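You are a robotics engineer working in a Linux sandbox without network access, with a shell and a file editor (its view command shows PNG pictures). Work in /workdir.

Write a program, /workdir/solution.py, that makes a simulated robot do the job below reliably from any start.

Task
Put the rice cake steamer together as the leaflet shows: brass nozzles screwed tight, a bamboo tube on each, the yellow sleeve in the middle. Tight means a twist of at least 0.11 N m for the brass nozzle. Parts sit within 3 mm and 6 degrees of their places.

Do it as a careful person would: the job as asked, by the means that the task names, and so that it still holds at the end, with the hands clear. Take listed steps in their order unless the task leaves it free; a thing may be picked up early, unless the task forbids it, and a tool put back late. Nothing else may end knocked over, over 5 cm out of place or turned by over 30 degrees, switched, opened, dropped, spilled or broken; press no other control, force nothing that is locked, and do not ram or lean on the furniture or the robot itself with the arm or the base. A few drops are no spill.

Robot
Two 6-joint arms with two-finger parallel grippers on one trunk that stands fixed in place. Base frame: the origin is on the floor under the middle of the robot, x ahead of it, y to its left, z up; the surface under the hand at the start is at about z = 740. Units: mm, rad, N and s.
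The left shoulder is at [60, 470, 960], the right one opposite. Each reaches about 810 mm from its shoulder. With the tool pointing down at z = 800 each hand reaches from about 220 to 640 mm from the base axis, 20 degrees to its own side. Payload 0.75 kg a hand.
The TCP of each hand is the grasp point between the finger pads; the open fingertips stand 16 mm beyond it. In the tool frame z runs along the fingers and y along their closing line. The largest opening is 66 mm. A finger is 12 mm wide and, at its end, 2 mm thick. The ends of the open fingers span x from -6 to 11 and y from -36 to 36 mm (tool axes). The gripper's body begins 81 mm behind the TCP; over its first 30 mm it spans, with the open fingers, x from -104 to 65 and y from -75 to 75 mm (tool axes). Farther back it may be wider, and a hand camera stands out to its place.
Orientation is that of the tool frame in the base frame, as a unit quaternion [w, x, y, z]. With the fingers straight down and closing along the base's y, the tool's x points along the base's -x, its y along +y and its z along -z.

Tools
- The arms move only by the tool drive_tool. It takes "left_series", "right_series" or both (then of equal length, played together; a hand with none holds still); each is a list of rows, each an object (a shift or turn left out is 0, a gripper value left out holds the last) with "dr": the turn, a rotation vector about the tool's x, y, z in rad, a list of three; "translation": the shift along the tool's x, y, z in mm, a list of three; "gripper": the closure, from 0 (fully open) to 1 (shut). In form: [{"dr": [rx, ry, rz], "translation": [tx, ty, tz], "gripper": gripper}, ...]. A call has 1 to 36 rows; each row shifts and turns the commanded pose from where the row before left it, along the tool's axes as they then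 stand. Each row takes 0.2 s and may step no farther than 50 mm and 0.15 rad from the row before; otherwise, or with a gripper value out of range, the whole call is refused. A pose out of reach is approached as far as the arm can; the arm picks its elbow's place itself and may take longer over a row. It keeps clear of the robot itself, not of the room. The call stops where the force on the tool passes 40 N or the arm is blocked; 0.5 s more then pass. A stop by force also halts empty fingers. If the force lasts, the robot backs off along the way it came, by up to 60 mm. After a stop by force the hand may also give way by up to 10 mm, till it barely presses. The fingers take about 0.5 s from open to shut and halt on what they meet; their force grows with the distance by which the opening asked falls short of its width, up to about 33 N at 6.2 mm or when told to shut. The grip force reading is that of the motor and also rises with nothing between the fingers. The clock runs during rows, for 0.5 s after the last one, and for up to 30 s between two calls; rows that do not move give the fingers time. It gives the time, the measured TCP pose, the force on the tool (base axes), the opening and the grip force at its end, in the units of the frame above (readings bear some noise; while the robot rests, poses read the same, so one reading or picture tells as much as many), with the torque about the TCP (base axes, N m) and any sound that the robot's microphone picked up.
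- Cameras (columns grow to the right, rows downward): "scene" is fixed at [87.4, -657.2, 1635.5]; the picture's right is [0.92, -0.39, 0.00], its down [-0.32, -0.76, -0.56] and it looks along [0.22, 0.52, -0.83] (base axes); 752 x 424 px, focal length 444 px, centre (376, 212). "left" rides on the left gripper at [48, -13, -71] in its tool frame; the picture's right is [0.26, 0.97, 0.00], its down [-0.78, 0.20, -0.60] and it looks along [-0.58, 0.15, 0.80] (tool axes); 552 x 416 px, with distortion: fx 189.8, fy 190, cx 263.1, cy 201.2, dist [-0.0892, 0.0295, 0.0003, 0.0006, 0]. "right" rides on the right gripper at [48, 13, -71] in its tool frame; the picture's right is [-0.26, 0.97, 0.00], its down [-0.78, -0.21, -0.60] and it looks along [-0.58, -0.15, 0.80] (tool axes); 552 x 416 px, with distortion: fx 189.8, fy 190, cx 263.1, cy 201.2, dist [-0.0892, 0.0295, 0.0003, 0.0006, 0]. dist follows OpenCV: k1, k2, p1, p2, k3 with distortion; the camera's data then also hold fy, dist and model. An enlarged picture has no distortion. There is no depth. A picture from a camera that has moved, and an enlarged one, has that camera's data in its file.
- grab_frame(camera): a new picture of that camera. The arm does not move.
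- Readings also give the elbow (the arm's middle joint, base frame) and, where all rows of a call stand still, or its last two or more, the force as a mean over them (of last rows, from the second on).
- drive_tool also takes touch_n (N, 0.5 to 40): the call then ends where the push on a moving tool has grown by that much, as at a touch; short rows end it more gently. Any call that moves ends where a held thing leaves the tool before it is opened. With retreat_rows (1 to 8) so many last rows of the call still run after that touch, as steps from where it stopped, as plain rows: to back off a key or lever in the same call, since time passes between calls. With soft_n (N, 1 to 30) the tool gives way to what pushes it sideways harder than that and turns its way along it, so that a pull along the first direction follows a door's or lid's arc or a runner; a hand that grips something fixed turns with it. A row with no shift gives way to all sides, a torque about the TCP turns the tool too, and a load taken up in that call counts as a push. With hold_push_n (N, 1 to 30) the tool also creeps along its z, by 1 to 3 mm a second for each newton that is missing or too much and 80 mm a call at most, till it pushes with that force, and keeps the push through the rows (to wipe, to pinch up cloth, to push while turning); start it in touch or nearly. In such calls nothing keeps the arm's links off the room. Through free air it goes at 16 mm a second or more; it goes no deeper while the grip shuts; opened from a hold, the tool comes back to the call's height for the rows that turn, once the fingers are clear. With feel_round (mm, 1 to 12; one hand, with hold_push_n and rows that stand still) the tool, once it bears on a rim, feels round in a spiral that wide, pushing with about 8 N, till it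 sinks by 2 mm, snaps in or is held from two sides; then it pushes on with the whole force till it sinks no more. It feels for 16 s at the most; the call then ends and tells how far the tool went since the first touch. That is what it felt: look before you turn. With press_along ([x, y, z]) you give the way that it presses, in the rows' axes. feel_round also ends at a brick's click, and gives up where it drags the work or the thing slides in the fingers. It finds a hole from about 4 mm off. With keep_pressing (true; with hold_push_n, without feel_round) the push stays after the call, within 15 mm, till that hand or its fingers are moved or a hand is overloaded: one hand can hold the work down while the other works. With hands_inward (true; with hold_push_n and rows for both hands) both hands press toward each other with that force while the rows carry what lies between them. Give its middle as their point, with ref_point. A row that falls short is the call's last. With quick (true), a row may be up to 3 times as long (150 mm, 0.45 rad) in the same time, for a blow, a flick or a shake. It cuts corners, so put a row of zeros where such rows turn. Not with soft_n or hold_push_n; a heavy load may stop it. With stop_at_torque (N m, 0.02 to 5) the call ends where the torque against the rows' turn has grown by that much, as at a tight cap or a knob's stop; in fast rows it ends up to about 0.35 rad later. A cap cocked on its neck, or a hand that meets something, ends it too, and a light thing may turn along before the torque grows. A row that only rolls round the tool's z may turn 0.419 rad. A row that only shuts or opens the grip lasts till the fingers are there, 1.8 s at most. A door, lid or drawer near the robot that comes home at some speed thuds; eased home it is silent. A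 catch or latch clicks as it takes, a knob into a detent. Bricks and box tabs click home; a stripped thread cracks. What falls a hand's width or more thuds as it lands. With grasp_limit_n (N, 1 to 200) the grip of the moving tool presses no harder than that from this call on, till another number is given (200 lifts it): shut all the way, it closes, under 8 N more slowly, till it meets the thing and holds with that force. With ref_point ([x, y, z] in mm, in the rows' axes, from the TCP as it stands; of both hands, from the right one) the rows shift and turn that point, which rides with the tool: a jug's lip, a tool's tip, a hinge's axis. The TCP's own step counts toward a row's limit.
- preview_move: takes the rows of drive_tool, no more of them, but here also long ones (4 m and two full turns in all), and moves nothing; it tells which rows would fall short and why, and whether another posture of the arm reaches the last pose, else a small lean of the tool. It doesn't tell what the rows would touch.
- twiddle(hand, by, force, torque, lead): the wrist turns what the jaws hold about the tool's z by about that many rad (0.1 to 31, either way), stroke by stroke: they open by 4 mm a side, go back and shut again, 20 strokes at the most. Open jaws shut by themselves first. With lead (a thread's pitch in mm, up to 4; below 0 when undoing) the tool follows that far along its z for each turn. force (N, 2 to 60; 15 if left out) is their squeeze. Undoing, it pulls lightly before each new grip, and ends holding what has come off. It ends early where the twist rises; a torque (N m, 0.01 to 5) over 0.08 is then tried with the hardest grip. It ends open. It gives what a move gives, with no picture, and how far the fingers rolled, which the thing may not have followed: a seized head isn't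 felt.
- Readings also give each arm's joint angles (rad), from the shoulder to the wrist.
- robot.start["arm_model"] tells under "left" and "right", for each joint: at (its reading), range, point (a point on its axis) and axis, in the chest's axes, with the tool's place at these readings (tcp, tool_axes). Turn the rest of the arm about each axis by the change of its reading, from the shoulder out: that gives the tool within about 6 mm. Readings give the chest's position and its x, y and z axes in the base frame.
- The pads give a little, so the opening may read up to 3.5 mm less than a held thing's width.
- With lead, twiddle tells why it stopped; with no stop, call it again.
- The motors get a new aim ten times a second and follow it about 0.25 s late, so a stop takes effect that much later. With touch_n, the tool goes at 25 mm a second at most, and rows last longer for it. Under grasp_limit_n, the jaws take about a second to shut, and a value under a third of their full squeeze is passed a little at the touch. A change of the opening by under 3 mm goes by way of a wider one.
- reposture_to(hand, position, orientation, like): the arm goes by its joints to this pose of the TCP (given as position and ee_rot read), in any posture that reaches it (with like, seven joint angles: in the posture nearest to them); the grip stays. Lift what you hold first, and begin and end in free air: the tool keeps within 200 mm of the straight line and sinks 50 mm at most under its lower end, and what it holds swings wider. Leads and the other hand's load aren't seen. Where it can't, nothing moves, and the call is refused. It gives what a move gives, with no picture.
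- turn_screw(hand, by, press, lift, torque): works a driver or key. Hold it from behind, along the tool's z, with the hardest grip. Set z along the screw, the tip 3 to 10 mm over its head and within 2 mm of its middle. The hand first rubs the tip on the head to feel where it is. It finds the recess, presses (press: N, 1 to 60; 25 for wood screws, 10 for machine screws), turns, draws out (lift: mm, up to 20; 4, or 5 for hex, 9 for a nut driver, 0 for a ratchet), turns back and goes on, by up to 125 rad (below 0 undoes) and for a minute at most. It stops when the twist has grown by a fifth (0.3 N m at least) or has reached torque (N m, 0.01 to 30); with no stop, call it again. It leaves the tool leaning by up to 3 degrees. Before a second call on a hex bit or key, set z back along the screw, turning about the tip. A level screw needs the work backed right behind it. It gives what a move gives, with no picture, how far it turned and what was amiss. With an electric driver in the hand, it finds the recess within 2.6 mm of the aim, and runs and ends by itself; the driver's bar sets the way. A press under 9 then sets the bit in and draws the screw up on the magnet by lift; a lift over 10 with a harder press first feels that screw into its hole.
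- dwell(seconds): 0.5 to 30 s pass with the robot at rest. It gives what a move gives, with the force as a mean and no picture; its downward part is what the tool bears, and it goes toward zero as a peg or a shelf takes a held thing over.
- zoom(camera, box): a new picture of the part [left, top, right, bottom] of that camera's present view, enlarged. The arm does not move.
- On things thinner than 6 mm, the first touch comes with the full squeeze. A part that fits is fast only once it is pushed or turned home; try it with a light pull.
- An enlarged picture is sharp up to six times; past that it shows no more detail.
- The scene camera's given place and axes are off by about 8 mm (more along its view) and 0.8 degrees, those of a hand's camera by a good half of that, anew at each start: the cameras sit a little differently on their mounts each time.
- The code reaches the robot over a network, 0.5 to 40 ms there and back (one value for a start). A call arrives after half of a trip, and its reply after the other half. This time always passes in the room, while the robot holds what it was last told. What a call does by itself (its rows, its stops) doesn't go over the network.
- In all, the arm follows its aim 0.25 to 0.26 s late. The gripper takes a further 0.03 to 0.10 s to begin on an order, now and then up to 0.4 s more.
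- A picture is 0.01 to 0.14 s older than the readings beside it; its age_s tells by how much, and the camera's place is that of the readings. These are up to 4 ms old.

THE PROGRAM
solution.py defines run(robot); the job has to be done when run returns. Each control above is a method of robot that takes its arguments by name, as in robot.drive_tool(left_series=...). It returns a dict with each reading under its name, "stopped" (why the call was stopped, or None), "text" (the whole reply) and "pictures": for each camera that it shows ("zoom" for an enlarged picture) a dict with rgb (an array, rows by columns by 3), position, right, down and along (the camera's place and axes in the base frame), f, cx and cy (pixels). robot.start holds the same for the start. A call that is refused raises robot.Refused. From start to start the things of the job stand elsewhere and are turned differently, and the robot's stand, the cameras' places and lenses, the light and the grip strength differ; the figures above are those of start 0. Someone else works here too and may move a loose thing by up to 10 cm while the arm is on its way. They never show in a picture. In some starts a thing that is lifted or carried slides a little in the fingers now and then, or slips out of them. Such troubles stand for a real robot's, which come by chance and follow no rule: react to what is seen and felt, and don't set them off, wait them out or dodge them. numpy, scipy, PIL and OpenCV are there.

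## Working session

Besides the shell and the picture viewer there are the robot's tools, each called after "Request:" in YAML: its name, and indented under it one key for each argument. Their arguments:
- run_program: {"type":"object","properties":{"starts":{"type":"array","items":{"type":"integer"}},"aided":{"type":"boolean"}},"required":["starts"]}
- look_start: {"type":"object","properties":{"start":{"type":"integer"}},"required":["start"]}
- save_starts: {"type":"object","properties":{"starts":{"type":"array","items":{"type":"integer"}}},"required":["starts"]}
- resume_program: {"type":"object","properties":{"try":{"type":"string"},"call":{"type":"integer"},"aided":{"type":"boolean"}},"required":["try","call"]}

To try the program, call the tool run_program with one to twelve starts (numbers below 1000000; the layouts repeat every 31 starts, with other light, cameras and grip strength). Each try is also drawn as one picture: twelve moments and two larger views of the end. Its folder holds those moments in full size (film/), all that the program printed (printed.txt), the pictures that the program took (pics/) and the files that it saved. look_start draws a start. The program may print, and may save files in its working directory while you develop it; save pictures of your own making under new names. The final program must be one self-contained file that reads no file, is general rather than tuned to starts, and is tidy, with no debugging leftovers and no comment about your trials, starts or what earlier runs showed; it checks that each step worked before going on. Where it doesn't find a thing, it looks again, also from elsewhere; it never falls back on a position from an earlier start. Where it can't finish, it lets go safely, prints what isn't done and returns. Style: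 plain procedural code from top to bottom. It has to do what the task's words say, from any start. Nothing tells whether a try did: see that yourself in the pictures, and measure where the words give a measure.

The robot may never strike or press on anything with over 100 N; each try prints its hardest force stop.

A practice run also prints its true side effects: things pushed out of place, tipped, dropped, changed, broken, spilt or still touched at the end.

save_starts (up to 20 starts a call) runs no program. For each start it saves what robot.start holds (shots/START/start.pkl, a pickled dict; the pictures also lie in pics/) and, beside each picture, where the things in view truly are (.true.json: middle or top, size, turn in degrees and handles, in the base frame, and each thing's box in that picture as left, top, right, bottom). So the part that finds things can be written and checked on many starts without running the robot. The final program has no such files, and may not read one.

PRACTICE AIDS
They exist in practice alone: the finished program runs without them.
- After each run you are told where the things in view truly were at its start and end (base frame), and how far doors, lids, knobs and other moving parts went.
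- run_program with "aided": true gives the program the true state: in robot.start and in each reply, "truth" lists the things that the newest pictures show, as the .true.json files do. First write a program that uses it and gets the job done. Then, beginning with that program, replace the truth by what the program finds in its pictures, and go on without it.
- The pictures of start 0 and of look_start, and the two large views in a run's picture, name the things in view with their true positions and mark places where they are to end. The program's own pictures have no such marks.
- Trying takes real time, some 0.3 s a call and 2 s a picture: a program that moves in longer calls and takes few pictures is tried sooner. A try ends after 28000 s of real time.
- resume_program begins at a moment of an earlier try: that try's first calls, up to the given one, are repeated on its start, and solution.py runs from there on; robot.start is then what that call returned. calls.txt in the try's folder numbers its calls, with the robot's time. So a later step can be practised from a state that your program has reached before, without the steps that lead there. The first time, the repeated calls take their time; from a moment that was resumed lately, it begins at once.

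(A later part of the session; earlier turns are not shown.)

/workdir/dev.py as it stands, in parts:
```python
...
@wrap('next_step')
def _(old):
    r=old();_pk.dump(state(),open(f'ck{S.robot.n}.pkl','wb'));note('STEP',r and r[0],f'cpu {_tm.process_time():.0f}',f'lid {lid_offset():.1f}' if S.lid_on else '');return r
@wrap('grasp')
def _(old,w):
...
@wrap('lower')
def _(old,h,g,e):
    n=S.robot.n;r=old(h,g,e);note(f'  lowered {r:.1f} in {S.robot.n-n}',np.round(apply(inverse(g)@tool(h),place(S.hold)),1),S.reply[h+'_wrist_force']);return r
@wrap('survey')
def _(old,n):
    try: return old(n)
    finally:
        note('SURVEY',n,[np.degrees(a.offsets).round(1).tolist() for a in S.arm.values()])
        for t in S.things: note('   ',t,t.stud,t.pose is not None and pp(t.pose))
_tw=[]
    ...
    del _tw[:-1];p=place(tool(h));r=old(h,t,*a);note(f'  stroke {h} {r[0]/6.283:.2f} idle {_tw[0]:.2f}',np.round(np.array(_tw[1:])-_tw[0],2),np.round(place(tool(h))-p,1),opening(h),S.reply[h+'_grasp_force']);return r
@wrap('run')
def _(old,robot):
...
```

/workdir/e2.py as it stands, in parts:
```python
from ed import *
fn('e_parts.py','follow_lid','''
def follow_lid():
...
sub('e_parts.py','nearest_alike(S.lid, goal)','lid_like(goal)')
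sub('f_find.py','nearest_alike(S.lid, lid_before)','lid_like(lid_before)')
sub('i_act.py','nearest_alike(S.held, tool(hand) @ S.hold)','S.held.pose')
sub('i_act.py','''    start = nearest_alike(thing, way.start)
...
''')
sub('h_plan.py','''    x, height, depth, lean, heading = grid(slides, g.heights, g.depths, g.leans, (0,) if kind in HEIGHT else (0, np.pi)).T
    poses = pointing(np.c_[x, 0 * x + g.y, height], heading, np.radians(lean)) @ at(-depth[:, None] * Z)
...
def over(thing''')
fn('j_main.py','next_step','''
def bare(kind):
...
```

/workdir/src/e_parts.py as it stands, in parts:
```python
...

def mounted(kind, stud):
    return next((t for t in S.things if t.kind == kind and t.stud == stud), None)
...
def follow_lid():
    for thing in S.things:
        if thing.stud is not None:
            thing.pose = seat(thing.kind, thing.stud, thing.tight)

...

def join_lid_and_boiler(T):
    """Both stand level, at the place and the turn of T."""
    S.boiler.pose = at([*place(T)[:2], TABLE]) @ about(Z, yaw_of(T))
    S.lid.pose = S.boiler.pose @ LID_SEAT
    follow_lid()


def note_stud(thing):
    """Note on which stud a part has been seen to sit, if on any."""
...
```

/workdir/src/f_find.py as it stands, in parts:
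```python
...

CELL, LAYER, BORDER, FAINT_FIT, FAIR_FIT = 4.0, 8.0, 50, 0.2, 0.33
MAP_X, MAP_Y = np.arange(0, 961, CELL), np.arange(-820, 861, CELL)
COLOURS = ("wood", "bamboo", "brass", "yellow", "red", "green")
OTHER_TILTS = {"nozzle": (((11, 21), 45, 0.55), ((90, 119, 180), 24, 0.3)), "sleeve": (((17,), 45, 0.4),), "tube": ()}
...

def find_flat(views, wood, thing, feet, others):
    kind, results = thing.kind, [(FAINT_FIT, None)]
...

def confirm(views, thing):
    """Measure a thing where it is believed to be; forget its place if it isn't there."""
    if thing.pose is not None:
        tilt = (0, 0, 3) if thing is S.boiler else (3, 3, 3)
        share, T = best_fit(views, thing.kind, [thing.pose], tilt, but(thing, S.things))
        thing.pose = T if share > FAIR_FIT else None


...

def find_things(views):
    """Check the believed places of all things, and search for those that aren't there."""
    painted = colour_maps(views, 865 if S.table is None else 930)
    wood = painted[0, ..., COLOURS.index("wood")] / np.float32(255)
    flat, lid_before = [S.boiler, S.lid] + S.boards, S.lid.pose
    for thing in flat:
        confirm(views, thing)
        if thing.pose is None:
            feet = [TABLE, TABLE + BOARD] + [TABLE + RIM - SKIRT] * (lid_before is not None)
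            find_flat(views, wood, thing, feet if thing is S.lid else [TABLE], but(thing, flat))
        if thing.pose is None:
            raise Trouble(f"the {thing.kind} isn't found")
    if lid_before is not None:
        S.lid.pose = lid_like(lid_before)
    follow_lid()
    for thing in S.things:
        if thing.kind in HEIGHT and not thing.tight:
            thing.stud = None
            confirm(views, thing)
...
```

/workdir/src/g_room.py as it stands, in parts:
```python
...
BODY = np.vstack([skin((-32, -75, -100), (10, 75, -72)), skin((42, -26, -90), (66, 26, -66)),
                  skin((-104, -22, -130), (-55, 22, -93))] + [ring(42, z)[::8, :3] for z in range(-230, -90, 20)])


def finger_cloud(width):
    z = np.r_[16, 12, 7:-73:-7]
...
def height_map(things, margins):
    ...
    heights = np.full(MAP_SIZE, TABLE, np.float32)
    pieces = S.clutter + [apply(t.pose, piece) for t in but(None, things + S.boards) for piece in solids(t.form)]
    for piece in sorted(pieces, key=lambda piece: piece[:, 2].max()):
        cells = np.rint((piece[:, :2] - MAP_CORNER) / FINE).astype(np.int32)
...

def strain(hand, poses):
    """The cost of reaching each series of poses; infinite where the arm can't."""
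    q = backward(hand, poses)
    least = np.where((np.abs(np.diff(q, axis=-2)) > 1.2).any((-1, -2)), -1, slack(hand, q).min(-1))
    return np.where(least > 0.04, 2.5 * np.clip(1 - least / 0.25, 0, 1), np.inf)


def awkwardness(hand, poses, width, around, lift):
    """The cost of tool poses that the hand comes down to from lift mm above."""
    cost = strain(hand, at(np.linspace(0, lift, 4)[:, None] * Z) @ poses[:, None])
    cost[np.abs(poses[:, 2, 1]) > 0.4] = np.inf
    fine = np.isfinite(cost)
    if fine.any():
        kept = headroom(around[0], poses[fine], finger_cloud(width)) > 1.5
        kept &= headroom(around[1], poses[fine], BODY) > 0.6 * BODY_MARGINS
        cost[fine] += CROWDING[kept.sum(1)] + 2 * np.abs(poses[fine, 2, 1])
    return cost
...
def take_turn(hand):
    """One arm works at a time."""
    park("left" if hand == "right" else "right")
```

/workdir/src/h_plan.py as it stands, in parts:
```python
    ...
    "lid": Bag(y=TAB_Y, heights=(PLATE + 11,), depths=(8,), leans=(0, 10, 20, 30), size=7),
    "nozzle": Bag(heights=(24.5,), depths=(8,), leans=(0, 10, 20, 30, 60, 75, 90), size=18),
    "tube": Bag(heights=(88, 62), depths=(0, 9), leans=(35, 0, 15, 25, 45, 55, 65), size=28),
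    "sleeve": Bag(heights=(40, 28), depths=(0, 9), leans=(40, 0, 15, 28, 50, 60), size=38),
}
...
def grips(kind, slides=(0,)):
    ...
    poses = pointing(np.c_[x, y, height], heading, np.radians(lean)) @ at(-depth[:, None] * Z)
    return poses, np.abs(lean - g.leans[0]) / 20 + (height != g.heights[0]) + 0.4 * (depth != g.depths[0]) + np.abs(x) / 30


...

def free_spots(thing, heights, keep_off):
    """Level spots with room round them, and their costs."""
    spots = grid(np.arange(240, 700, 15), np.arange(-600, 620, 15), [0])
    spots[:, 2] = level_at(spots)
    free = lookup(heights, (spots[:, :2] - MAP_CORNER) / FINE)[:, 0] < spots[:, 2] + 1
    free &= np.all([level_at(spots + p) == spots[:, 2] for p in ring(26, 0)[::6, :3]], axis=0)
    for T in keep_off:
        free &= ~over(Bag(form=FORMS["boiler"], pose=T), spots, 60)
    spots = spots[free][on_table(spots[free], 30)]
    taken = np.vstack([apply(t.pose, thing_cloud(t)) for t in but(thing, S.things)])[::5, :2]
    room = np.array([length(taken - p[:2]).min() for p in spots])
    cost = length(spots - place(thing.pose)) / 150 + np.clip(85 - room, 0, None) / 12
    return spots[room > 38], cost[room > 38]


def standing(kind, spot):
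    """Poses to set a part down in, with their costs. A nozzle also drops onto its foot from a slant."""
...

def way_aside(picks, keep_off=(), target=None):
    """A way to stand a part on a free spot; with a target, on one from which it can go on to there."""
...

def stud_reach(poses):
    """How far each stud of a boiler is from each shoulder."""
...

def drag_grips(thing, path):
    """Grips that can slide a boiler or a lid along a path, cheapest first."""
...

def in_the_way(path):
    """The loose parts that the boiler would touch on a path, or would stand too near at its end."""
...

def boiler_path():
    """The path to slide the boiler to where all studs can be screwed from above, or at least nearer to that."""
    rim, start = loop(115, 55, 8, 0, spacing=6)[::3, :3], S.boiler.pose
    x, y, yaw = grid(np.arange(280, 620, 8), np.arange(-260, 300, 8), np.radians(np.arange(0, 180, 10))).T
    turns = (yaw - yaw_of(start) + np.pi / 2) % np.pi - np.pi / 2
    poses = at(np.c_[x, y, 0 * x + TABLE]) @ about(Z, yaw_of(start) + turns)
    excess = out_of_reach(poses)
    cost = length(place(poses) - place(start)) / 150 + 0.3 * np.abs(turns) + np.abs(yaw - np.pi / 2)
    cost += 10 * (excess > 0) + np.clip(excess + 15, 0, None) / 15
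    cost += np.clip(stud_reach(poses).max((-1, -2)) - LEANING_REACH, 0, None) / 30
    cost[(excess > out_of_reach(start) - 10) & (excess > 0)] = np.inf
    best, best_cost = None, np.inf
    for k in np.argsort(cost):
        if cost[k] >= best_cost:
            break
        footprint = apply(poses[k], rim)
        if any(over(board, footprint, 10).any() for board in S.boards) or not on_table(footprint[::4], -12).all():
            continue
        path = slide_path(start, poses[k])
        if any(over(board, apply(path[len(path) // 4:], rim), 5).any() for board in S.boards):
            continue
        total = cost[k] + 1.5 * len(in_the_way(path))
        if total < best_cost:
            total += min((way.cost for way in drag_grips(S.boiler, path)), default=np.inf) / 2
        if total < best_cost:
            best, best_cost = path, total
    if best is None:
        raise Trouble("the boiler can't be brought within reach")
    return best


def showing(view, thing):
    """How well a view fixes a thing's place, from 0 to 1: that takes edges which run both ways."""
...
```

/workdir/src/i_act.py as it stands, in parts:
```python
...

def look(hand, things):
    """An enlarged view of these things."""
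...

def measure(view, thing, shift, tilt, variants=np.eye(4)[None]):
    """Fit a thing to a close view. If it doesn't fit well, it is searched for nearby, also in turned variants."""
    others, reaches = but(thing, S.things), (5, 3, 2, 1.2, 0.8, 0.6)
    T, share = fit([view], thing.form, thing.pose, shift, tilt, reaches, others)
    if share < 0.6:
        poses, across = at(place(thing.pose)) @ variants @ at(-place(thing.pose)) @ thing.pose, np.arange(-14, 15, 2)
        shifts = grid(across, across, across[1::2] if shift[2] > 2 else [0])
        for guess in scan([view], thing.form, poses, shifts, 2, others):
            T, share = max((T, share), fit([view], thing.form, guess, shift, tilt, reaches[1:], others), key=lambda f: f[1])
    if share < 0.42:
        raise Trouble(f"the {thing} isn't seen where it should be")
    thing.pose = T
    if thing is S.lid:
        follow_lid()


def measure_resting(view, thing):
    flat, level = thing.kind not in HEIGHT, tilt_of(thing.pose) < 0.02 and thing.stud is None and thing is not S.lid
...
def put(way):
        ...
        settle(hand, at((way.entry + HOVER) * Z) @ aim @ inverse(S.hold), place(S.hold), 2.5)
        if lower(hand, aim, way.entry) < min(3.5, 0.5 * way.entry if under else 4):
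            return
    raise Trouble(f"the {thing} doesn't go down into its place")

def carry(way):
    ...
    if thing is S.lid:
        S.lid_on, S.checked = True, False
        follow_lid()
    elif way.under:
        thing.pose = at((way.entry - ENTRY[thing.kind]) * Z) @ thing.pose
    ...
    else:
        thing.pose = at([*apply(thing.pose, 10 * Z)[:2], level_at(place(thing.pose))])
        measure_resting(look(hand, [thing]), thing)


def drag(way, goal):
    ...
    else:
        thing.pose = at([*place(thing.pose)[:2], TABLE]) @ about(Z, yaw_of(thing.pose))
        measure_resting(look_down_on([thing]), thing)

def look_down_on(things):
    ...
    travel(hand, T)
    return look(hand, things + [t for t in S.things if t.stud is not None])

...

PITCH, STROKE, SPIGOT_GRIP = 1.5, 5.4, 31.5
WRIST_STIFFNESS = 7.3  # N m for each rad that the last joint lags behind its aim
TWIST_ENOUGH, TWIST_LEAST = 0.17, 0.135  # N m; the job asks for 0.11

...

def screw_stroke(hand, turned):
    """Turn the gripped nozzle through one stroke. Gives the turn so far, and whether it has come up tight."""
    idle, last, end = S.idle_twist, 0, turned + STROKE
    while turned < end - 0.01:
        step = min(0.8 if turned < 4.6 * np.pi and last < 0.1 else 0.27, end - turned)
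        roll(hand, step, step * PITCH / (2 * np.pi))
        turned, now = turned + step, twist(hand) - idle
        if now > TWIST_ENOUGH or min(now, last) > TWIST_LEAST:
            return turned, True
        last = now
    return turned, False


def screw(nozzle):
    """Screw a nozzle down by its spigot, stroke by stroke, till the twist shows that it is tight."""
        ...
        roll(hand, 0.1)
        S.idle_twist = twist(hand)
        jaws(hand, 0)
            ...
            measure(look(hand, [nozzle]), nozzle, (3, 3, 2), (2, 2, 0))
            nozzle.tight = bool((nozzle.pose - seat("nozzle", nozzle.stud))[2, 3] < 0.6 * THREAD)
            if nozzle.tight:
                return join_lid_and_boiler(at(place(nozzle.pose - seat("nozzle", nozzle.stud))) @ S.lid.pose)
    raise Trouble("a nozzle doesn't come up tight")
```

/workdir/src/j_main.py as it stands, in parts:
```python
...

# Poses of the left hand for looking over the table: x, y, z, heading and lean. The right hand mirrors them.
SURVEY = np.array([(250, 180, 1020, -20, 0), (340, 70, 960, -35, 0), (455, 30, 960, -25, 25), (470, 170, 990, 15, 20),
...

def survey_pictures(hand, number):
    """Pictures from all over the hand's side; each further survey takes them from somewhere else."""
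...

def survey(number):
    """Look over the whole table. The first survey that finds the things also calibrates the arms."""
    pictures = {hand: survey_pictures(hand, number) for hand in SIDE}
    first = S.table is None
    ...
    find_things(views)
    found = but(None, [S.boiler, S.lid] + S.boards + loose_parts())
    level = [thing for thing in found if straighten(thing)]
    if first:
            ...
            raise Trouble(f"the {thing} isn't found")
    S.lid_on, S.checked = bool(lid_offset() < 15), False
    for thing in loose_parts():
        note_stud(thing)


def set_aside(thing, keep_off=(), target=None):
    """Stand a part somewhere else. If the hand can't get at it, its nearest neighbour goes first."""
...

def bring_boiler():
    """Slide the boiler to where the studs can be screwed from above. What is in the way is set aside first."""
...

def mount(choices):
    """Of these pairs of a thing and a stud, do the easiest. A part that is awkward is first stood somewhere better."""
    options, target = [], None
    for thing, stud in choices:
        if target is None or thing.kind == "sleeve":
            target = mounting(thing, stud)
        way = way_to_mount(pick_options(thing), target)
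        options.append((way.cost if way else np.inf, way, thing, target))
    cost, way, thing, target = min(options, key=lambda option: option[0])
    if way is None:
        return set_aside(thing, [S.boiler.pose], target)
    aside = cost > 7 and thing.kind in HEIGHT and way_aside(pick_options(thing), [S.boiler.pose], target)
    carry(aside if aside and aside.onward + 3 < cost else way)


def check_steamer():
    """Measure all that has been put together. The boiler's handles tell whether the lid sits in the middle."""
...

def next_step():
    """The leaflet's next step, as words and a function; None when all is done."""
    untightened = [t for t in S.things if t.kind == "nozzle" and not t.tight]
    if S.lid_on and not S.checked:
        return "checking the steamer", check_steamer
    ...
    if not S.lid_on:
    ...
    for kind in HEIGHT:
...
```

```bash
cd /workdir; cp -r src old/src_0100; python - <<'E'
from ed import *
# ---- parts
fn('e_parts.py','join_lid_and_boiler','''
def join_lid_and_boiler(T):
    """The lid sits level on the boiler, at the place and the turn of T."""
    S.lid.pose = at(place(T)) @ about(Z, yaw_of(T))
    S.boiler.pose = S.lid.pose @ inverse(LID_SEAT)
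    follow_lid()
''')
fn('e_parts.py','note_stud','''
def sits_on(stud, kind, T):
    local = inverse(seat(kind, stud, False)) @ T
    return length(local[:2, 3]) < 6 and -8 < local[2, 3] < (3 if kind == "nozzle" else 9) and tilt_of(local) < 0.15


def note_stud(thing):
    """Note on which stud a part has been seen to sit, if on any."""
    thing.stud = next((stud for stud in range(len(STUDS)) if sits_on(stud, thing.kind, thing.pose)), None)
''')
sub('e_parts.py','''def mounted(kind, stud):''','''def mounted_parts():
    return [t for t in S.things if t.stud is not None]


def mounted(kind, stud):''')
sub('e_parts.py','''    for thing in S.things:
        if thing.stud is not None:
            thing.pose = seat(thing.kind, thing.stud, thing.tight)''','''    for thing in mounted_parts():
        thing.pose = seat(thing.kind, thing.stud, thing.tight)''')
# ---- finding
fn('f_find.py','find_flat','''
def search_flat(views, wood, thing):
    """The shares and poses of the best few fits of a boiler, a lid or a board anywhere on the table."""
    kind, others, results = thing.kind, but(thing, [S.boiler, S.lid] + S.boards), []
    feet = [TABLE] + [TABLE + BOARD] * (kind == "lid") + [TABLE + RIM - SKIRT] * (kind == "lid" and S.table is not None)
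    rivals = [place(o.pose) for o in others if ("board" in o.kind) == ("board" in kind)]
    guesses = [T for T in flat_guesses(views, wood, kind, feet) if T[0, 3] > NEAREST_MIDDLE
               and all(length(place(T) - p) > 110 or abs(T[2, 3] - p[2]) > 30 for p in rivals)]
    for T in guesses[:3]:
        if "board" in kind:
            poses = T @ about(Z, np.radians((0, 180) if kind == "nozzle board" else (0, 90, 180, 270)))
        else:
            poses = T @ about(X, np.array((0, -0.1, 0.1) if kind == "lid" else (0,)))
        results.append(best_fit(views, kind, poses, (4, 4, 3) if kind == "lid" else (0, 0, 3), others))
    return results


def find_flat(views, wood, thing):
    """One that was seen before is taken to be where it was, unless it fits clearly better elsewhere."""
    before, results = thing.pose, [(FAINT_FIT, thing.pose)]
    if before is not None:
        tilt = (3, 3, 3) if thing is S.lid else (0, 0, 3)
        share, T = best_fit(views, thing.kind, [before], tilt, but(thing, S.things))
        results = [(FAINT_FIT + 0.08, before), (share + 0.08, T)]
    if best_first(results)[0][0] < 0.48:
        results += search_flat(views, wood, thing)
    thing.pose = best_first(results)[0][1]
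    if thing.pose is None:
        raise Trouble(f"the {thing} isn't found")
    if thing is S.lid and before is not None:
        S.lid.pose = lid_like(before)
        follow_lid()
''')
fn('f_find.py','confirm','''
def confirm(views, thing):
    """Measure a thing where it is believed to be; forget its place if it isn't there."""
    if thing.pose is not None:
        share, T = best_fit(views, thing.kind, [thing.pose], (3, 3, 3), but(thing, S.things))
        thing.pose = T if share > FAIR_FIT else None
''')
fn('f_find.py','find_things','''
def find_things(views):
    """Check the believed places of the loose things, and search for those that aren't there."""
    painted = colour_maps(views, 865 if S.table is None else 930)
    wood = painted[0, ..., COLOURS.index("wood")] / np.float32(255)
    if S.lid_on:
        find_flat(views, wood, S.lid)
        S.lid_on = bool(S.lid.pose[2, 3] > TABLE + RIM / 2)
    if S.lid_on:
        S.boiler.pose = at([*place(S.lid.pose)[:2], S.boiler.pose[2, 3]]) @ about(Z, yaw_of(S.lid.pose))
    for thing in S.boards if S.lid_on else [S.boiler, S.lid] + S.boards:
        find_flat(views, wood, thing)
    for thing in loose_parts():
        confirm(views, thing)
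    lost = [t for t in S.things if t.pose is None]
    feet = [TABLE + BOARD / 2] + [TABLE + RIM - SKIRT + PLATE] * S.lid_on
    find_round(views, painted, lost, feet, but(None, S.things))
''')
sub('f_find.py','''CELL, LAYER, BORDER, FAINT_FIT, FAIR_FIT = 4.0, 8.0, 50, 0.2, 0.33
''','''CELL, LAYER, BORDER, FAINT_FIT, FAIR_FIT = 4.0, 8.0, 50, 0.2, 0.33
NEAREST_MIDDLE = 290  # a flat thing nearer to the robot than this would hang over the table's edge
''')
# ---- room
sub('g_room.py','''def finger_cloud(width):''','''# The robot's own deck and the feet of its arms.
DECK = [grid((-100, 180), (-800, 800), (836,))]
DECK += [ring(radius, z, *shoulder(hand)[:2])[:, :3] for hand in SIDE for radius, z in ((115, 880), (70, 1000))]


def finger_cloud(width):''')
sub('g_room.py','''for z in range(-230, -90, 20)])


# The robot''','''for z in range(-230, -90, 20)])
# The robot''')
sub('g_room.py','''    pieces = S.clutter + [apply(t.pose, piece) for t in but(None, things + S.boards) for piece in solids(t.form)]
''','''    pieces = [apply(t.pose, piece) for t in but(None, things + S.boards) for piece in solids(t.form)] + S.clutter + DECK
''')
fn('g_room.py','strain','''
def strain(hand, poses):
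    """The cost of reaching each series of poses: infinite where the arm can't, and high where it had trouble."""
    q = backward(hand, poses)
    least = np.where((np.abs(np.diff(q, axis=-2)) > 1.2).any((-1, -2)), -1, slack(hand, q).min(-1))
    cost = np.where(least > 0.04, 2.5 * np.clip(1 - least / 0.25, 0, 1), np.inf)
    for T in S.arm[hand].shunned:
        apart = (length(place(poses) - place(T)) / 90) ** 2 + ((poses - T)[..., :3, :3] ** 2).sum((-1, -2))
        cost = cost + 4 * np.exp(-apart.min(-1))
    return cost


def shun():
    """From now on, other poses are preferred to that of the working hand."""
    S.arm[S.hand].shunned.append(tool(S.hand))
''')
sub('g_room.py','''    park("left" if hand == "right" else "right")
''','''    S.hand = "left" if hand == "right" else "right"
    park(S.hand)
    S.hand = hand
''')
# ---- planning
sub('h_plan.py','leans=(0, 10, 20, 30, 60, 75, 90), size=18','leans=(0, 10, 20, 30, -10, -20, -30, 60, 75, 90), size=18')
sub('h_plan.py','leans=(35, 0, 15, 25, 45, 55, 65)','leans=(35, 0, 15, 25, 45, 55, 65, 90)')
sub('h_plan.py','leans=(40, 0, 15, 28, 50, 60)','leans=(40, 0, 15, 28, 50, 60, 90)')
sub('h_plan.py','''    return poses, np.abs(lean - g.leans[0]) / 20 + (height != g.heights[0]) + 0.4 * (depth != g.depths[0]) + np.abs(x) / 30
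''','''    cost = np.abs(lean - g.leans[0]) / 20 + 0.7 * (lean < 0) + np.abs(x) / 30
    return poses, cost + (height != g.heights[0]) + 0.4 * (depth != g.depths[0])
''')
fn('h_plan.py','free_spots','''
def free_spots(thing, heights, keep_off):
    """Level spots with room round them that lie well away from the points keep_off, and their costs."""
    spots = grid(np.arange(240, 700, 15), np.arange(-600, 620, 15), [0])
    spots[:, 2] = level_at(spots)
    free = lookup(heights, (spots[:, :2] - MAP_CORNER) / FINE)[:, 0] < spots[:, 2] + 1
    free &= np.all([level_at(spots + p) == spots[:, 2] for p in ring(26, 0)[::6, :3]], axis=0)
    free &= length(spots[:, None, :2] - keep_off[:, :2]).min(1) > 120
    spots = spots[free][on_table(spots[free], 30)]
    taken = np.vstack([apply(t.pose, thing_cloud(t)) for t in but(thing, S.things)])[::5, :2]
    room = np.array([length(taken - p[:2]).min() for p in spots])
    cost = length(spots - place(thing.pose)) / 150 + np.clip(85 - room, 0, None) / 12
    return spots[room > 38], cost[room > 38]
''')
fn('h_plan.py','standing','''
def set_down_poses(picks, spot):
    """A part's poses on a spot and their costs: upright, or else lying; a nozzle drops onto its foot from a slant."""
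    kind = picks.thing.kind
    poses = at(spot + 0.5 * Z) @ resting_poses(kind, (0, 38 if kind == "nozzle" else 90), range(0, 360, 10))
    roomy = headroom(picks.heights, poses[1:], thing_cloud(picks.thing))[:, 0] > -3
    poses = np.vstack([alike(kind, poses[0]), poses[1:][roomy]])
    return poses, 4.5 * tilt_of(poses)
''')
fn('h_plan.py','way_aside','''
def way_aside(picks, keep_off, target=None):
    """A way to set a part on a free spot; with a target, on one from which it can go on to there."""
    thing, kind, best = picks.thing, picks.thing.kind, None
    spots, spot_costs = free_spots(thing, picks.heights, keep_off)
    if target:
        spot_costs = spot_costs + length(spots - place(target.seat)) / 200
    least = picks.costs.min() + (target.costs.min() if target else 0)
    wanted, tried = np.isfinite(picks.costs.min(2)), np.full((1, 3), np.inf)
    for k in np.argsort(spot_costs):
        if np.isinf(least) or len(tried) > 60 or (best and best.cost < spot_costs[k] + least + 2.5):
            break
        if length(tried - spots[k]).min() < 35:
            continue
        tried = np.vstack([tried, spots[k]])
        goals, extra = set_down_poses(picks, spots[k])
        way = best_way(picks, goals, costs(kind, goals, OPEN_WIDE, picks.around, 100, wanted) + extra)
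        if way:
            way.under, way.entry, way.onward = None, 0, 0
            if target:
                rests = alike(kind, way.goal if tilt_of(way.goal) > 1 else goals[0], True)
                again = costs(kind, rests, OPEN_WIDE, picks.around, 100, np.isfinite(target.costs.min(2)))
                way.onward = (again.min(2) + target.costs.min(2) + grips(kind)[1]).min()
            way.cost += spot_costs[k] + way.onward
            best = way if way.cost < (best.cost if best else np.inf) else best
    return best
''')
fn('h_plan.py','stud_reach','''
def stud_places(poses):
    return apply(poses, np.outer(STUDS, X))


def stud_reach(poses):
    """How far each stud of a boiler is from each shoulder."""
    return np.stack([length((stud_places(poses) - shoulder(hand))[..., :2]) for hand in SIDE], -1)
''')
sub('h_plan.py','''def drag_grips(thing, path):''','''def lid_strain(boiler):
    """What reach alone would cost in carrying the lid onto a boiler that stands so."""
    (tools, cost), lifts = grips("lid"), at(np.outer((0, 50, 100), Z))
    ends = np.vstack([S.lid.pose[None], alike("lid", boiler @ LID_SEAT)])
    strains = [strain(hand, (lifts @ ends[:, None])[:, None] @ tools[:, None]) for hand in SIDE]
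    return 0 if S.lid_on else min((cost + pick + np.minimum(*puts)).min() for pick, *puts in strains)


def drag_grips(thing, path):''')
fn('h_plan.py','in_the_way','''
def touches(part, poses, margin):
    """Whether a part comes within a margin of a boiler in any of these poses."""
    local = apply(inverse(poses), apply(part.pose, thing_cloud(part)[::4]))
    return (np.abs(local[..., :2]) < np.add((133, 55), margin)).all(-1).any()


def lies_near(part, boiler):
    """A lying part can be gripped in few ways, and the finished steamer would bar them."""
    return tilt_of(part.pose) > 1 and touches(part, boiler, (30, 60))


def in_the_way(path):
    """The loose parts that the boiler would touch on a path, or would stand too near at its end."""
    return [t for t in loose_parts()
            if touches(t, path[len(path) // 4:], 12) or touches(t, path[-1], (12, 20)) or lies_near(t, path[-1])]
''')
fn('h_plan.py','boiler_path','''
def boiler_path():
    """The path to slide the boiler to where the lid can be put on it and all studs can be screwed from above,
    or at least nearer to that. None if no place is better than its own."""
    def misfit(T):
        return 10 * (out_of_reach(T) > 0) + np.clip(out_of_reach(T) + 15, 0, None) / 15

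    rim, start = loop(115, 55, 8, 0, spacing=6)[::3, :3], S.boiler.pose
    x, y, yaw = grid(np.arange(280, 620, 8), np.arange(-260, 300, 8), np.radians(np.arange(0, 180, 10))).T
    turns = (yaw - yaw_of(start) + np.pi / 2) % np.pi - np.pi / 2
    poses = at(np.c_[x, y, 0 * x + start[2, 3]]) @ about(Z, yaw_of(start) + turns)
    gain = misfit(start) + 25 * np.isinf(lid_strain(start)) - misfit(poses)
    cost = length(place(poses) - place(start)) / 150 + 0.3 * np.abs(turns) + np.abs(yaw - np.pi / 2) - gain
    cost += np.clip(stud_reach(poses).max((-1, -2)) - LEANING_REACH, 0, None) / 30 + np.where(gain > 0.7, 0, np.inf)
    best, best_cost = None, np.inf
    for k in np.argsort(cost):
        if cost[k] >= best_cost:
            break
        footprint = apply(poses[k], rim)
        if any(over(board, footprint, 10).any() for board in S.boards) or not on_table(footprint[::4], -12).all():
            continue
        total = cost[k] + lid_strain(poses[k]) / 2
        path = slide_path(start, poses[k]) if total < best_cost else None
        if path is None or any(over(board, apply(path[len(path) // 4:], rim), 5).any() for board in S.boards):
            continue
        total += 1.5 * len(in_the_way(path))
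        if total < best_cost:
            total += min((way.cost for way in drag_grips(S.boiler, path)), default=np.inf) / 2
        if total < best_cost:
            best, best_cost = path, total
    return best
''')
E
grep -n "S.hand\b" src/*.py | head
```

```text
src/g_room.py:65:    S.arm[S.hand].shunned.append(tool(S.hand))
src/g_room.py:121:    S.hand = "left" if hand == "right" else "right"
src/g_room.py:122:    park(S.hand)
src/g_room.py:123:    S.hand = hand
```

```bash
cd /workdir; python - <<'E'
from ed import *
sub('i_act.py','''def look(hand, things):''','''CLOSE_REACHES, GOOD_FIT = (5, 3, 2, 1.2, 0.8, 0.6), 0.42
LET_GO_BELOW = {"lid": 4.5, "nozzle": 2.5, "tube": 12, "sleeve": 12}  # heights from which a part finds its seat


def look(hand, things):''')
fn('i_act.py','measure','''
def measure(view, thing, shift, tilt, variants=np.eye(4)[None]):
    """Fit a thing to a close view. If it doesn't fit well, it is searched for nearby, also in turned variants."""
    others = but(thing, S.things)
    fits = [fit([view], thing.form, thing.pose, shift, tilt, CLOSE_REACHES, others)]
    if fits[0][1] < 0.6:
        poses, across = at(place(thing.pose)) @ variants @ at(-place(thing.pose)) @ thing.pose, np.arange(-14, 15, 2)
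        shifts = grid(across, across, across[1::2] if shift[2] > 2 else [0])
        fits += [fit([view], thing.form, guess, shift, tilt, CLOSE_REACHES[1:], others)
                 for guess in scan([view], thing.form, poses, shifts, 2, others)]
    T, share = max(fits, key=lambda result: result[1])
    if share < GOOD_FIT:
        raise Trouble(f"the {thing} isn't seen where it should be")
    thing.pose = T
    if thing is S.lid:
        follow_lid()
''')
fn('i_act.py','lower','''
def lower(hand, goal, entry, floor=0.0):
    """Lower the held thing till it is down at the floor or bears on something, and give its height over the goal.

    Just over the height of entry it waits till it is in line. A joint may stick for a few steps in free air."""
    def offset():
        return (apply(tool(hand), place(S.hold)) - place(goal)) @ axes

    axes = goal[:3, :3] if tilt_of(goal) < 0.1 else np.eye(3)
    stalled, waits, free_sag = 0, 5 * (entry > 0), S.arm[hand].sag
    while offset()[2] > floor + 0.6 and stalled < (6 if S.reply[hand + "_wrist_force"][2] > 8 else 16):
        before = offset()[2]
        step = np.clip(before - 3, 2.5, 16) if before < entry - 4 else 3.5 if before > entry + 6 else 2.5
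        if waits and entry + 0.5 < before < entry + 4 and length(offset()[:2]) > 0.8:
            step, waits = 0.3, waits - 1
        step_to(hand, at(max(before - step, floor - 1) * axes[:, 2]) @ goal @ inverse(S.hold))
        sunk = before - offset()[2]
        stalled = 0 if sunk > 0.6 * step else stalled + min(step - sunk, step)
    S.arm[hand].sag = free_sag
    return offset()[2]
''')
sub('i_act.py','''        if lower(hand, aim, way.entry) < min(3.5, 0.5 * way.entry if under else 4):
            return
''','''        left = lower(hand, aim, way.entry, -7 * (thing is S.lid))
        if left < -6.4:
            raise Trouble(f"nothing bears the {thing}")
        if left < (LET_GO_BELOW[thing.kind] if under else 7):
            return
''')
sub('i_act.py','''        thing.pose = at([*apply(thing.pose, 10 * Z)[:2], level_at(place(thing.pose))])
        measure_resting(look(hand, [thing]), thing)
''','''        if tilt_of(thing.pose) < 1:
            thing.pose = at([*apply(thing.pose, 10 * Z)[:2], level_at(place(thing.pose))])
        measure_resting(look(hand, [thing]), thing)
        straighten(thing)
''')
sub('i_act.py','''        S.lid_on, S.checked = True, False
        follow_lid()
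''','''        S.lid_on, S.checked, thing.pose = True, False, lid_like(thing.pose)
        follow_lid()
''') if False else None
sub('i_act.py','''        thing.pose = at([*place(thing.pose)[:2], TABLE]) @ about(Z, yaw_of(thing.pose))
        measure_resting(look_down_on''','''        thing.pose = at([*place(thing.pose)[:2], place(way.start)[2]]) @ about(Z, yaw_of(thing.pose))
        measure_resting(look_down_on''')
sub('i_act.py','things + [t for t in S.things if t.stud is not None])','things + mounted_parts())')
fn('i_act.py','screw_stroke','''
def screw_stroke(hand, turned):
    """Turn the gripped nozzle through one stroke. Gives the turn so far, and whether it has come up tight."""
    idle, last, end = np.mean(S.arm[hand].idle_twists), 0, turned + STROKE
    while turned < end - 0.01:
        step = min(0.8 if turned < FREE_TURN and last < 0.1 else 0.27, end - turned)
        roll(hand, step, step * PITCH / (2 * np.pi))
        turned, now = turned + step, twist(hand) - idle
        if now > TWIST_ENOUGH or min(now, last) > TWIST_LEAST:
            roll(hand, 0.25)
            return turned, True
        last = now
    return turned, False
''')
sub('i_act.py','PITCH, STROKE, SPIGOT_GRIP = 1.5, 5.4, 31.5\n','PITCH, STROKE, SPIGOT_GRIP = 1.5, 5.4, 31.5\nFREE_TURN = 4.6 * np.pi  # a nozzle that has just been put on turns freely for at least this far\n')
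sub('i_act.py','S.idle_twist = twist(hand)','S.arm[hand].idle_twists.append(twist(hand))')
sub('i_act.py','''            nozzle.tight = bool((nozzle.pose - seat("nozzle", nozzle.stud))[2, 3] < 0.6 * THREAD)
            if nozzle.tight:
                return join_lid_and_boiler(at(place(nozzle.pose - seat("nozzle", nozzle.stud))) @ S.lid.pose)
''','''            offset = place(nozzle.pose) - place(seat("nozzle", nozzle.stud))
            nozzle.tight = bool(offset[2] < (0.9 if turned > FREE_TURN else 0.6) * THREAD)
            if nozzle.tight:
                join_lid_and_boiler(at(offset) @ S.lid.pose)
                return
''')
# ---- main
fn('j_main.py','survey_pictures','''
def survey_pictures(hand):
    """Pictures from all over the hand's side; each further survey takes them from somewhere else."""
    take_turn(hand)
    jaws(hand, WIDEST)
    heights, pictures = height_map(S.things, [2 * TRAVEL_MARGIN]), []
    elsewhere = np.random.default_rng(S.troubles).uniform(-1, 1, SURVEY.shape) * (25, 35, 0, 25, 0) * (S.troubles > 0)
    for x, y, z, heading, lean in SURVEY + elsewhere:
        T = pointing([x, SIDE[hand] * y, z], np.radians(SIDE[hand] * heading), np.radians(lean))
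        T = at(max(0, 30 - headroom(heights, T[None], hand_cloud(WIDEST)).min()) * Z) @ T
        if slack(hand, backward(hand, T)) > 0:
            travel(hand, T)
            pictures.append(snapshot(hand))
    return pictures
''')
sub('j_main.py','def survey(number):','def survey():')
sub('j_main.py','survey_pictures(hand, number) for','survey_pictures(hand) for')
sub('j_main.py','''    found = but(None, [S.boiler, S.lid] + S.boards + loose_parts())
''','''    found = but(None, [S.boiler, S.lid] * (not S.lid_on) + S.boards + loose_parts())
''')
sub('j_main.py','''    S.lid_on, S.checked = bool(lid_offset() < 15), False
    for thing in loose_parts():
        note_stud(thing)
''','''    S.lid_on, S.checked, S.surveyed = bool(lid_offset() < 15), False, True
    for thing in loose_parts():
        note_stud(thing)
''')
fn('j_main.py','set_aside','''
def set_aside(thing, keep_off, target=None):
    """Set a part down somewhere else. If the hand can't get at a thing, a near neighbour goes first."""
    def distance(part):
        return length(corners(thing)[:, :2] - middle(part)[:2]).min()

    way = way_aside(pick_options(thing), keep_off, target) if thing.kind in HEIGHT else None
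    for neighbour in sorted(but(thing, loose_parts()), key=distance):
        if not way and distance(neighbour) < 115:
            way = way_aside(pick_options(neighbour), np.vstack([keep_off, corners(thing)]))
    if not way:
        raise Trouble(f"no hand gets at the {thing}")
    carry(way)
''')
fn('j_main.py','bring_boiler','''
def bring_boiler(path):
    """Slide the boiler along a path. What is in the way is set aside first."""
    blocking = in_the_way(path)
    thing, own_path = (S.lid, path @ LID_SEAT) if S.lid_on else (S.boiler, path)
    way = None if blocking else way_to_drag(thing, own_path)
    if way:
        drag(way, own_path[-1])
    else:
        part = min(blocking or loose_parts(), key=lambda t: length(place(path) - middle(t)).min() - corners(t)[:, 2].max())
        set_aside(part, np.vstack(stud_places(path)))
''')
fn('j_main.py','mount','''
def mount(choices):
    """Of these pairs of a thing and a stud, do the easiest. A part that is awkward is first set down somewhere better."""
    options, target, studs = [], None, stud_places(S.boiler.pose)
    for thing, stud in choices:
        if target is None or thing.kind == "sleeve":
            target = mounting(thing, stud)
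        way = way_to_mount(pick_options(thing), target)
        options.append((way.cost if way else np.inf, way, thing, target))
    cost, way, thing, target = min(options, key=lambda option: option[0])
    if way is None:
        set_aside(thing, studs, target)
    else:
        aside = cost > 7 and thing.kind in HEIGHT and way_aside(pick_options(thing), studs, target)
        carry(aside if aside and aside.onward + 3 < cost else way)
''')
fn('j_main.py','check_steamer','''
def lid_is_seated(view):
    """The boiler's handles tell whether the lid sits in the middle and all the way down."""
    measure_resting(view, S.lid)
    x, y, z = place(S.lid.pose @ inverse(LID_SEAT))
    guesses = at([[x, y, z], [x, y, S.boiler.pose[2, 3]]]) @ about(Z, yaw_of(S.lid.pose))
    T, share = max((fit([view], S.boiler.form, guess, (4, 4, 2.5), (0, 0, 0.5), CLOSE_REACHES, but(S.boiler, S.things))
                    for guess in guesses), key=lambda result: result[1])
    if share > GOOD_FIT:
        S.boiler.pose = T
    return share > GOOD_FIT and lid_offset() < 4.5 and tilt_of(S.lid.pose) < 0.028


def is_in_place(view, part):
    T, share = fit([view], part.form, part.pose, (2, 2, 2), (1, 1, 0), CLOSE_REACHES, but(part, S.things))
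    return share > FAIR_FIT and sits_on(part.stud, part.kind, T)


def check_steamer():
    """Measure all that has been put together. What seems amiss is looked at from two more sides."""
    seated, doubtful = False, [part for part in mounted_parts() if part.kind != "nozzle"]
    for _ in range(3):
        view = look_down_on([S.lid, S.boiler] + doubtful * seated)
        seated = seated or lid_is_seated(view)
        doubtful = [part for part in doubtful if not is_in_place(view, part)]
        if seated and not doubtful:
            break
        shun()
    S.lid_on = S.checked = seated
    if seated:
        join_lid_and_boiler(S.lid.pose)
        for part in doubtful:
            part.stud = None
        if doubtful:
            raise Trouble(f"the {doubtful[0]} isn't on its stud any more")
''')
fn('j_main.py','next_step','''
def next_step():
    """The next step, as words and a function; None when all is done. The parts go on in the leaflet's order."""
    untightened = [t for t in S.things if t.kind == "nozzle" and not t.tight]
    if not S.surveyed:
        return "looking over the table", survey
    if S.lid_on and not S.checked:
        return "checking the steamer", check_steamer
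    if untightened and (S.lid_on or S.lid.pose[2, 3] < TABLE + RIM / 2):
        badly_placed = out_of_reach(S.boiler.pose) > (16 if S.lid_on else 8) or np.isinf(lid_strain(S.boiler.pose))
        path = boiler_path() if badly_placed else None
        if path is not None:
            return "drawing the boiler within reach", lambda: bring_boiler(path)
    for part in loose_parts():
        way = not S.lid_on and lies_near(part, S.boiler.pose) and way_aside(pick_options(part), stud_places(S.boiler.pose))
        if way:
            return "making room round the boiler", lambda: carry(way)
    if not S.lid_on:
        return "putting the lid on", lambda: mount([(S.lid, None)])
    for nozzle in untightened:
        if nozzle.stud is not None:
            return "screwing a nozzle tight", lambda: screw(nozzle)
    for kind in HEIGHT:
        if bare(kind):
            return f"putting the {kind}s on", lambda: mount([(t, stud_for(t)) for t in loose_parts() if t.kind == kind])
    return None
''')
fn('j_main.py','let_go','''
def let_go():
    """Set down what is held where it was taken, open the hand and lift it."""
    hand = S.hand
    try:
        if S.held and S.taken_at is not None and opening(hand) > GRIPS[S.held.kind].size - 5:
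            travel(hand, at(HOVER * Z) @ S.taken_at)
            lower(hand, S.taken_at @ S.hold, 0)
            S.held.pose = S.taken_at @ S.hold
    except MISHAPS as trouble:
        print(f"While setting down the {S.held}: {trouble}.")
    S.held = None
    try:
        jaws(hand, opening(hand) + OPEN_NARROW)
        park(hand)
    except MISHAPS as trouble:
        print(f"While lifting the hand: {trouble}.")


def what_is_left():
    left = ["the lid isn't on"] * (not S.lid_on) + [f"a {part} isn't on" for part in loose_parts()]
    left += ["a nozzle isn't tight" for part in mounted_parts() if part.kind == "nozzle" and not part.tight]
    return ", ".join(left) or "the last check and the clearing of the hands"


def begin(robot):
    S.robot, S.reply = robot, robot.start
    S.arm = {hand: Bag(offsets=np.zeros(6), shunned=[], idle_twists=[]) for hand in SIDE}
    S.boiler, S.lid, S.boards = Thing("boiler"), Thing("lid"), [Thing("nozzle board"), Thing("tube board")]
    S.things = [S.boiler, S.lid] + [Thing(kind, colour) for kind, colour in ROUND_PARTS]
    S.clutter, S.table, S.hand, S.held, S.hold = [], None, "left", None, None
    S.surveyed, S.lid_on, S.checked, S.troubles = False, False, False, 0
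    for hand in SIDE:
        forget_aim(hand)
''')
fn('j_main.py','work','')
fn('j_main.py','run','''
def run(robot):
    begin(robot)
    for _ in range(MOST_STEPS):
        doing = "planning"
        try:
            step = next_step()
            if step is None:
                for hand in SIDE:
                    park(hand)
                print("The steamer is put together.")
                return
            doing, action = step
            action()
        except (*MISHAPS, robot.Refused) as trouble:
            print(f"While {doing}: {trouble}.")
            S.surveyed, S.troubles = False, S.troubles + 1
            shun()
            let_go()
            if S.troubles > MOST_TROUBLES:
                break
    let_go()
    print(f"Not done: {what_is_left()}.")
''')
sub('j_main.py','except MISHAPS as','except (*MISHAPS, S.robot.Refused) as',2)
sub('j_main.py','''# Poses of the left hand for''','''MOST_STEPS, MOST_TROUBLES = 80, 14
MISHAPS = Trouble, ValueError, cv2.error  # the last two where a fit or a plan has nothing to go by
# Poses of the left hand for''')
s=open('dev.py').read()
i=s.index("@wrap('run')")
s=s[:i]+'''CAP=2100
class Cap(Exception): pass
@wrap('begin')
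def _(old,robot):
    if not RESUME: return old(robot)
    setstate(_pk.load(open(f'/workdir/runs/{RESUME[0]}/ck{RESUME[1]}.pkl','rb')));S.robot=robot;S.reply=robot.start
@wrap('run')
def _(old,robot):
    try: old(Logged(robot,RESUME[1] if RESUME else 0))
    except Cap: print('CAP',what_is_left())
    finally: print(f"time {S.reply['time']:.0f} cpu {_tm.process_time():.0f} MB {_rs.getrusage(0).ru_maxrss/1000:.0f}")
@wrap('let_go')
def _(old):
    import sys,traceback
    if sys.exc_info()[0] and not isinstance(sys.exc_info()[1],Trouble): traceback.print_exc(file=_tr)
    old()
@wrap('lid_is_seated')
def _(old,v):
    r=old(v);sketch(v,S.boiler,'handles');note('  seated',r,f'{lid_offset():.1f} {np.degrees(tilt_of(S.lid.pose)):.1f}',pp(S.boiler.pose),true_of(S.boiler));return r
@wrap('is_in_place')
def _(old,v,t):
    _last[0]=0;r=old(v,t);note('  in place',t,r,f'{_last[0]:.2f}',true_of(t));return r
'''
s=s.replace("    r=old();_pk.dump(state(),open(f'ck{S.robot.n}.pkl','wb'));","    if S.reply['time']>CAP: raise Cap()\n    _pk.dump(state(),open(f'ck{S.robot.n}.pkl','wb'));r=old();")
s=s.replace("""def _(old,h,g,e):
    n=S.robot.n;r=old(h,g,e);note(f'  lowered {r:.1f} in {S.robot.n-n}',np.round(apply(inverse(g)@tool(h),place(S.hold)),1),S.reply[h+'_wrist_force']);return r""",
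"""def _(old,h,g,e,*a):
    del _st[:];n=S.robot.n;r=old(h,g,e,*a);o=np.array([apply(inverse(g)@T,place(S.hold)) for T in _st or [tool(h)]]);k=np.argmin(abs(o[:,2]-e))
    note(f'  lowered {r:.1f} in {S.robot.n-n} at entry {length(o[k,:2]):.1f} end {length(o[-1,:2]):.1f}',S.reply[h+'_wrist_force']);return r
_st=[]
@wrap('step_to')
def _(old,h,T):
    old(h,T);_st.append(tool(h))""")
s=s.replace("""def _(old,n):
    try: return old(n)""","""def _(old):
    n=S.troubles
    try: return old()""")
s=s.replace("for t in S.things: note('   ',t,t.stud,t.pose is not None and pp(t.pose))","for t in S.things: note('   ',t,t.stud,t.pose is not None and pp(t.pose))")
open('dev.py','w').write(s)
E
sh build.sh; cat t_find.py; cat par.sh
```

```text
exec(open('off.py').read())
def init():
    S.table=None;S.lid_on=False
    S.things=[Thing('boiler'),Thing('lid')]+[Thing(*kc) for kc in ROUND_PARTS];S.boiler,S.lid=S.things[:2];S.boards=[Thing('nozzle board'),Thing('tube board')]
def compare(s):
    tr=truth(s);es=[];out=[]
    for t in but(None,S.things+S.boards):
        c=[u for u in tr if u['name'].endswith(t.kind) and (t.colour or '').replace('brass','') in u['name']]
        m=apply(t.pose,HEIGHT.get(t.kind,0)/2*Z);u=min(c,key=lambda u:length(m[:2]-u['centre'][:2]));es.append((t,u,m[:2]-u['centre'][:2]))
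    e0=np.median([e for _,_,e in es],0)
    for t,u,e in es:
        dy=(np.degrees(yaw_of(t.pose))-u['yaw']+90*(1+('board' in t.kind)))%(180*(1+('board' in t.kind)))-90*(1+('board' in t.kind))
        bad=length(e-e0)>5 or abs(np.degrees(tilt_of(t.pose))-u['tilt'])>4 or (t.kind not in HEIGHT and abs(dy)>2)
        out.append(f"{t.kind[0]}{length(e-e0):.0f}"+(f"[BAD {t.kind} {pp(t.pose)} true {u['centre']} {u['yaw']} {u['tilt']}]" if bad else f"(T{np.degrees(tilt_of(t.pose)):.0f}/{u['tilt']})" if u['tilt'] else ''))
    return f"{len(es)} {e0} "+' '.join(out)
if __name__=='__main__':
  for s in map(int,sys.argv[1:]):
    views,(errors,firm,spots)=cal(s);t0=time.time();ts=[];init()
    for h in SIDE: balance_colours(h,views)
    find_things(views);ts.append(time.time()-t0)
    level=[t for t in but(None,S.things+S.boards) if straighten(t)]
    o=[S.arm[h].offsets for h in SIDE]
    refine(views,level,errors,firm);ts.append(time.time()-t0)
    for t in but(None,S.things):
        if t not in level: confirm(views,t)
    S.clutter=find_clutter(spots)
    print(s,np.round(ts),compare(s),'clutter',len(S.clutter),np.degrees(S.arm['left'].offsets-o[0]).round(1),flush=True)
    pickle.dump((S.arm,[t.pose for t in S.things+S.boards],S.clutter),open(f'w{s}.pkl','wb'))
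export OMP_NUM_THREADS=1 OPENBLAS_NUM_THREADS=1 OPENCV_FOR_THREADS_NUM=1
python $1 0 1 2 4 5 6 > a.txt 2>&1 & python $1 7 8 9 11 14 15 > b.txt 2>&1; wait; cat a.txt b.txt
```

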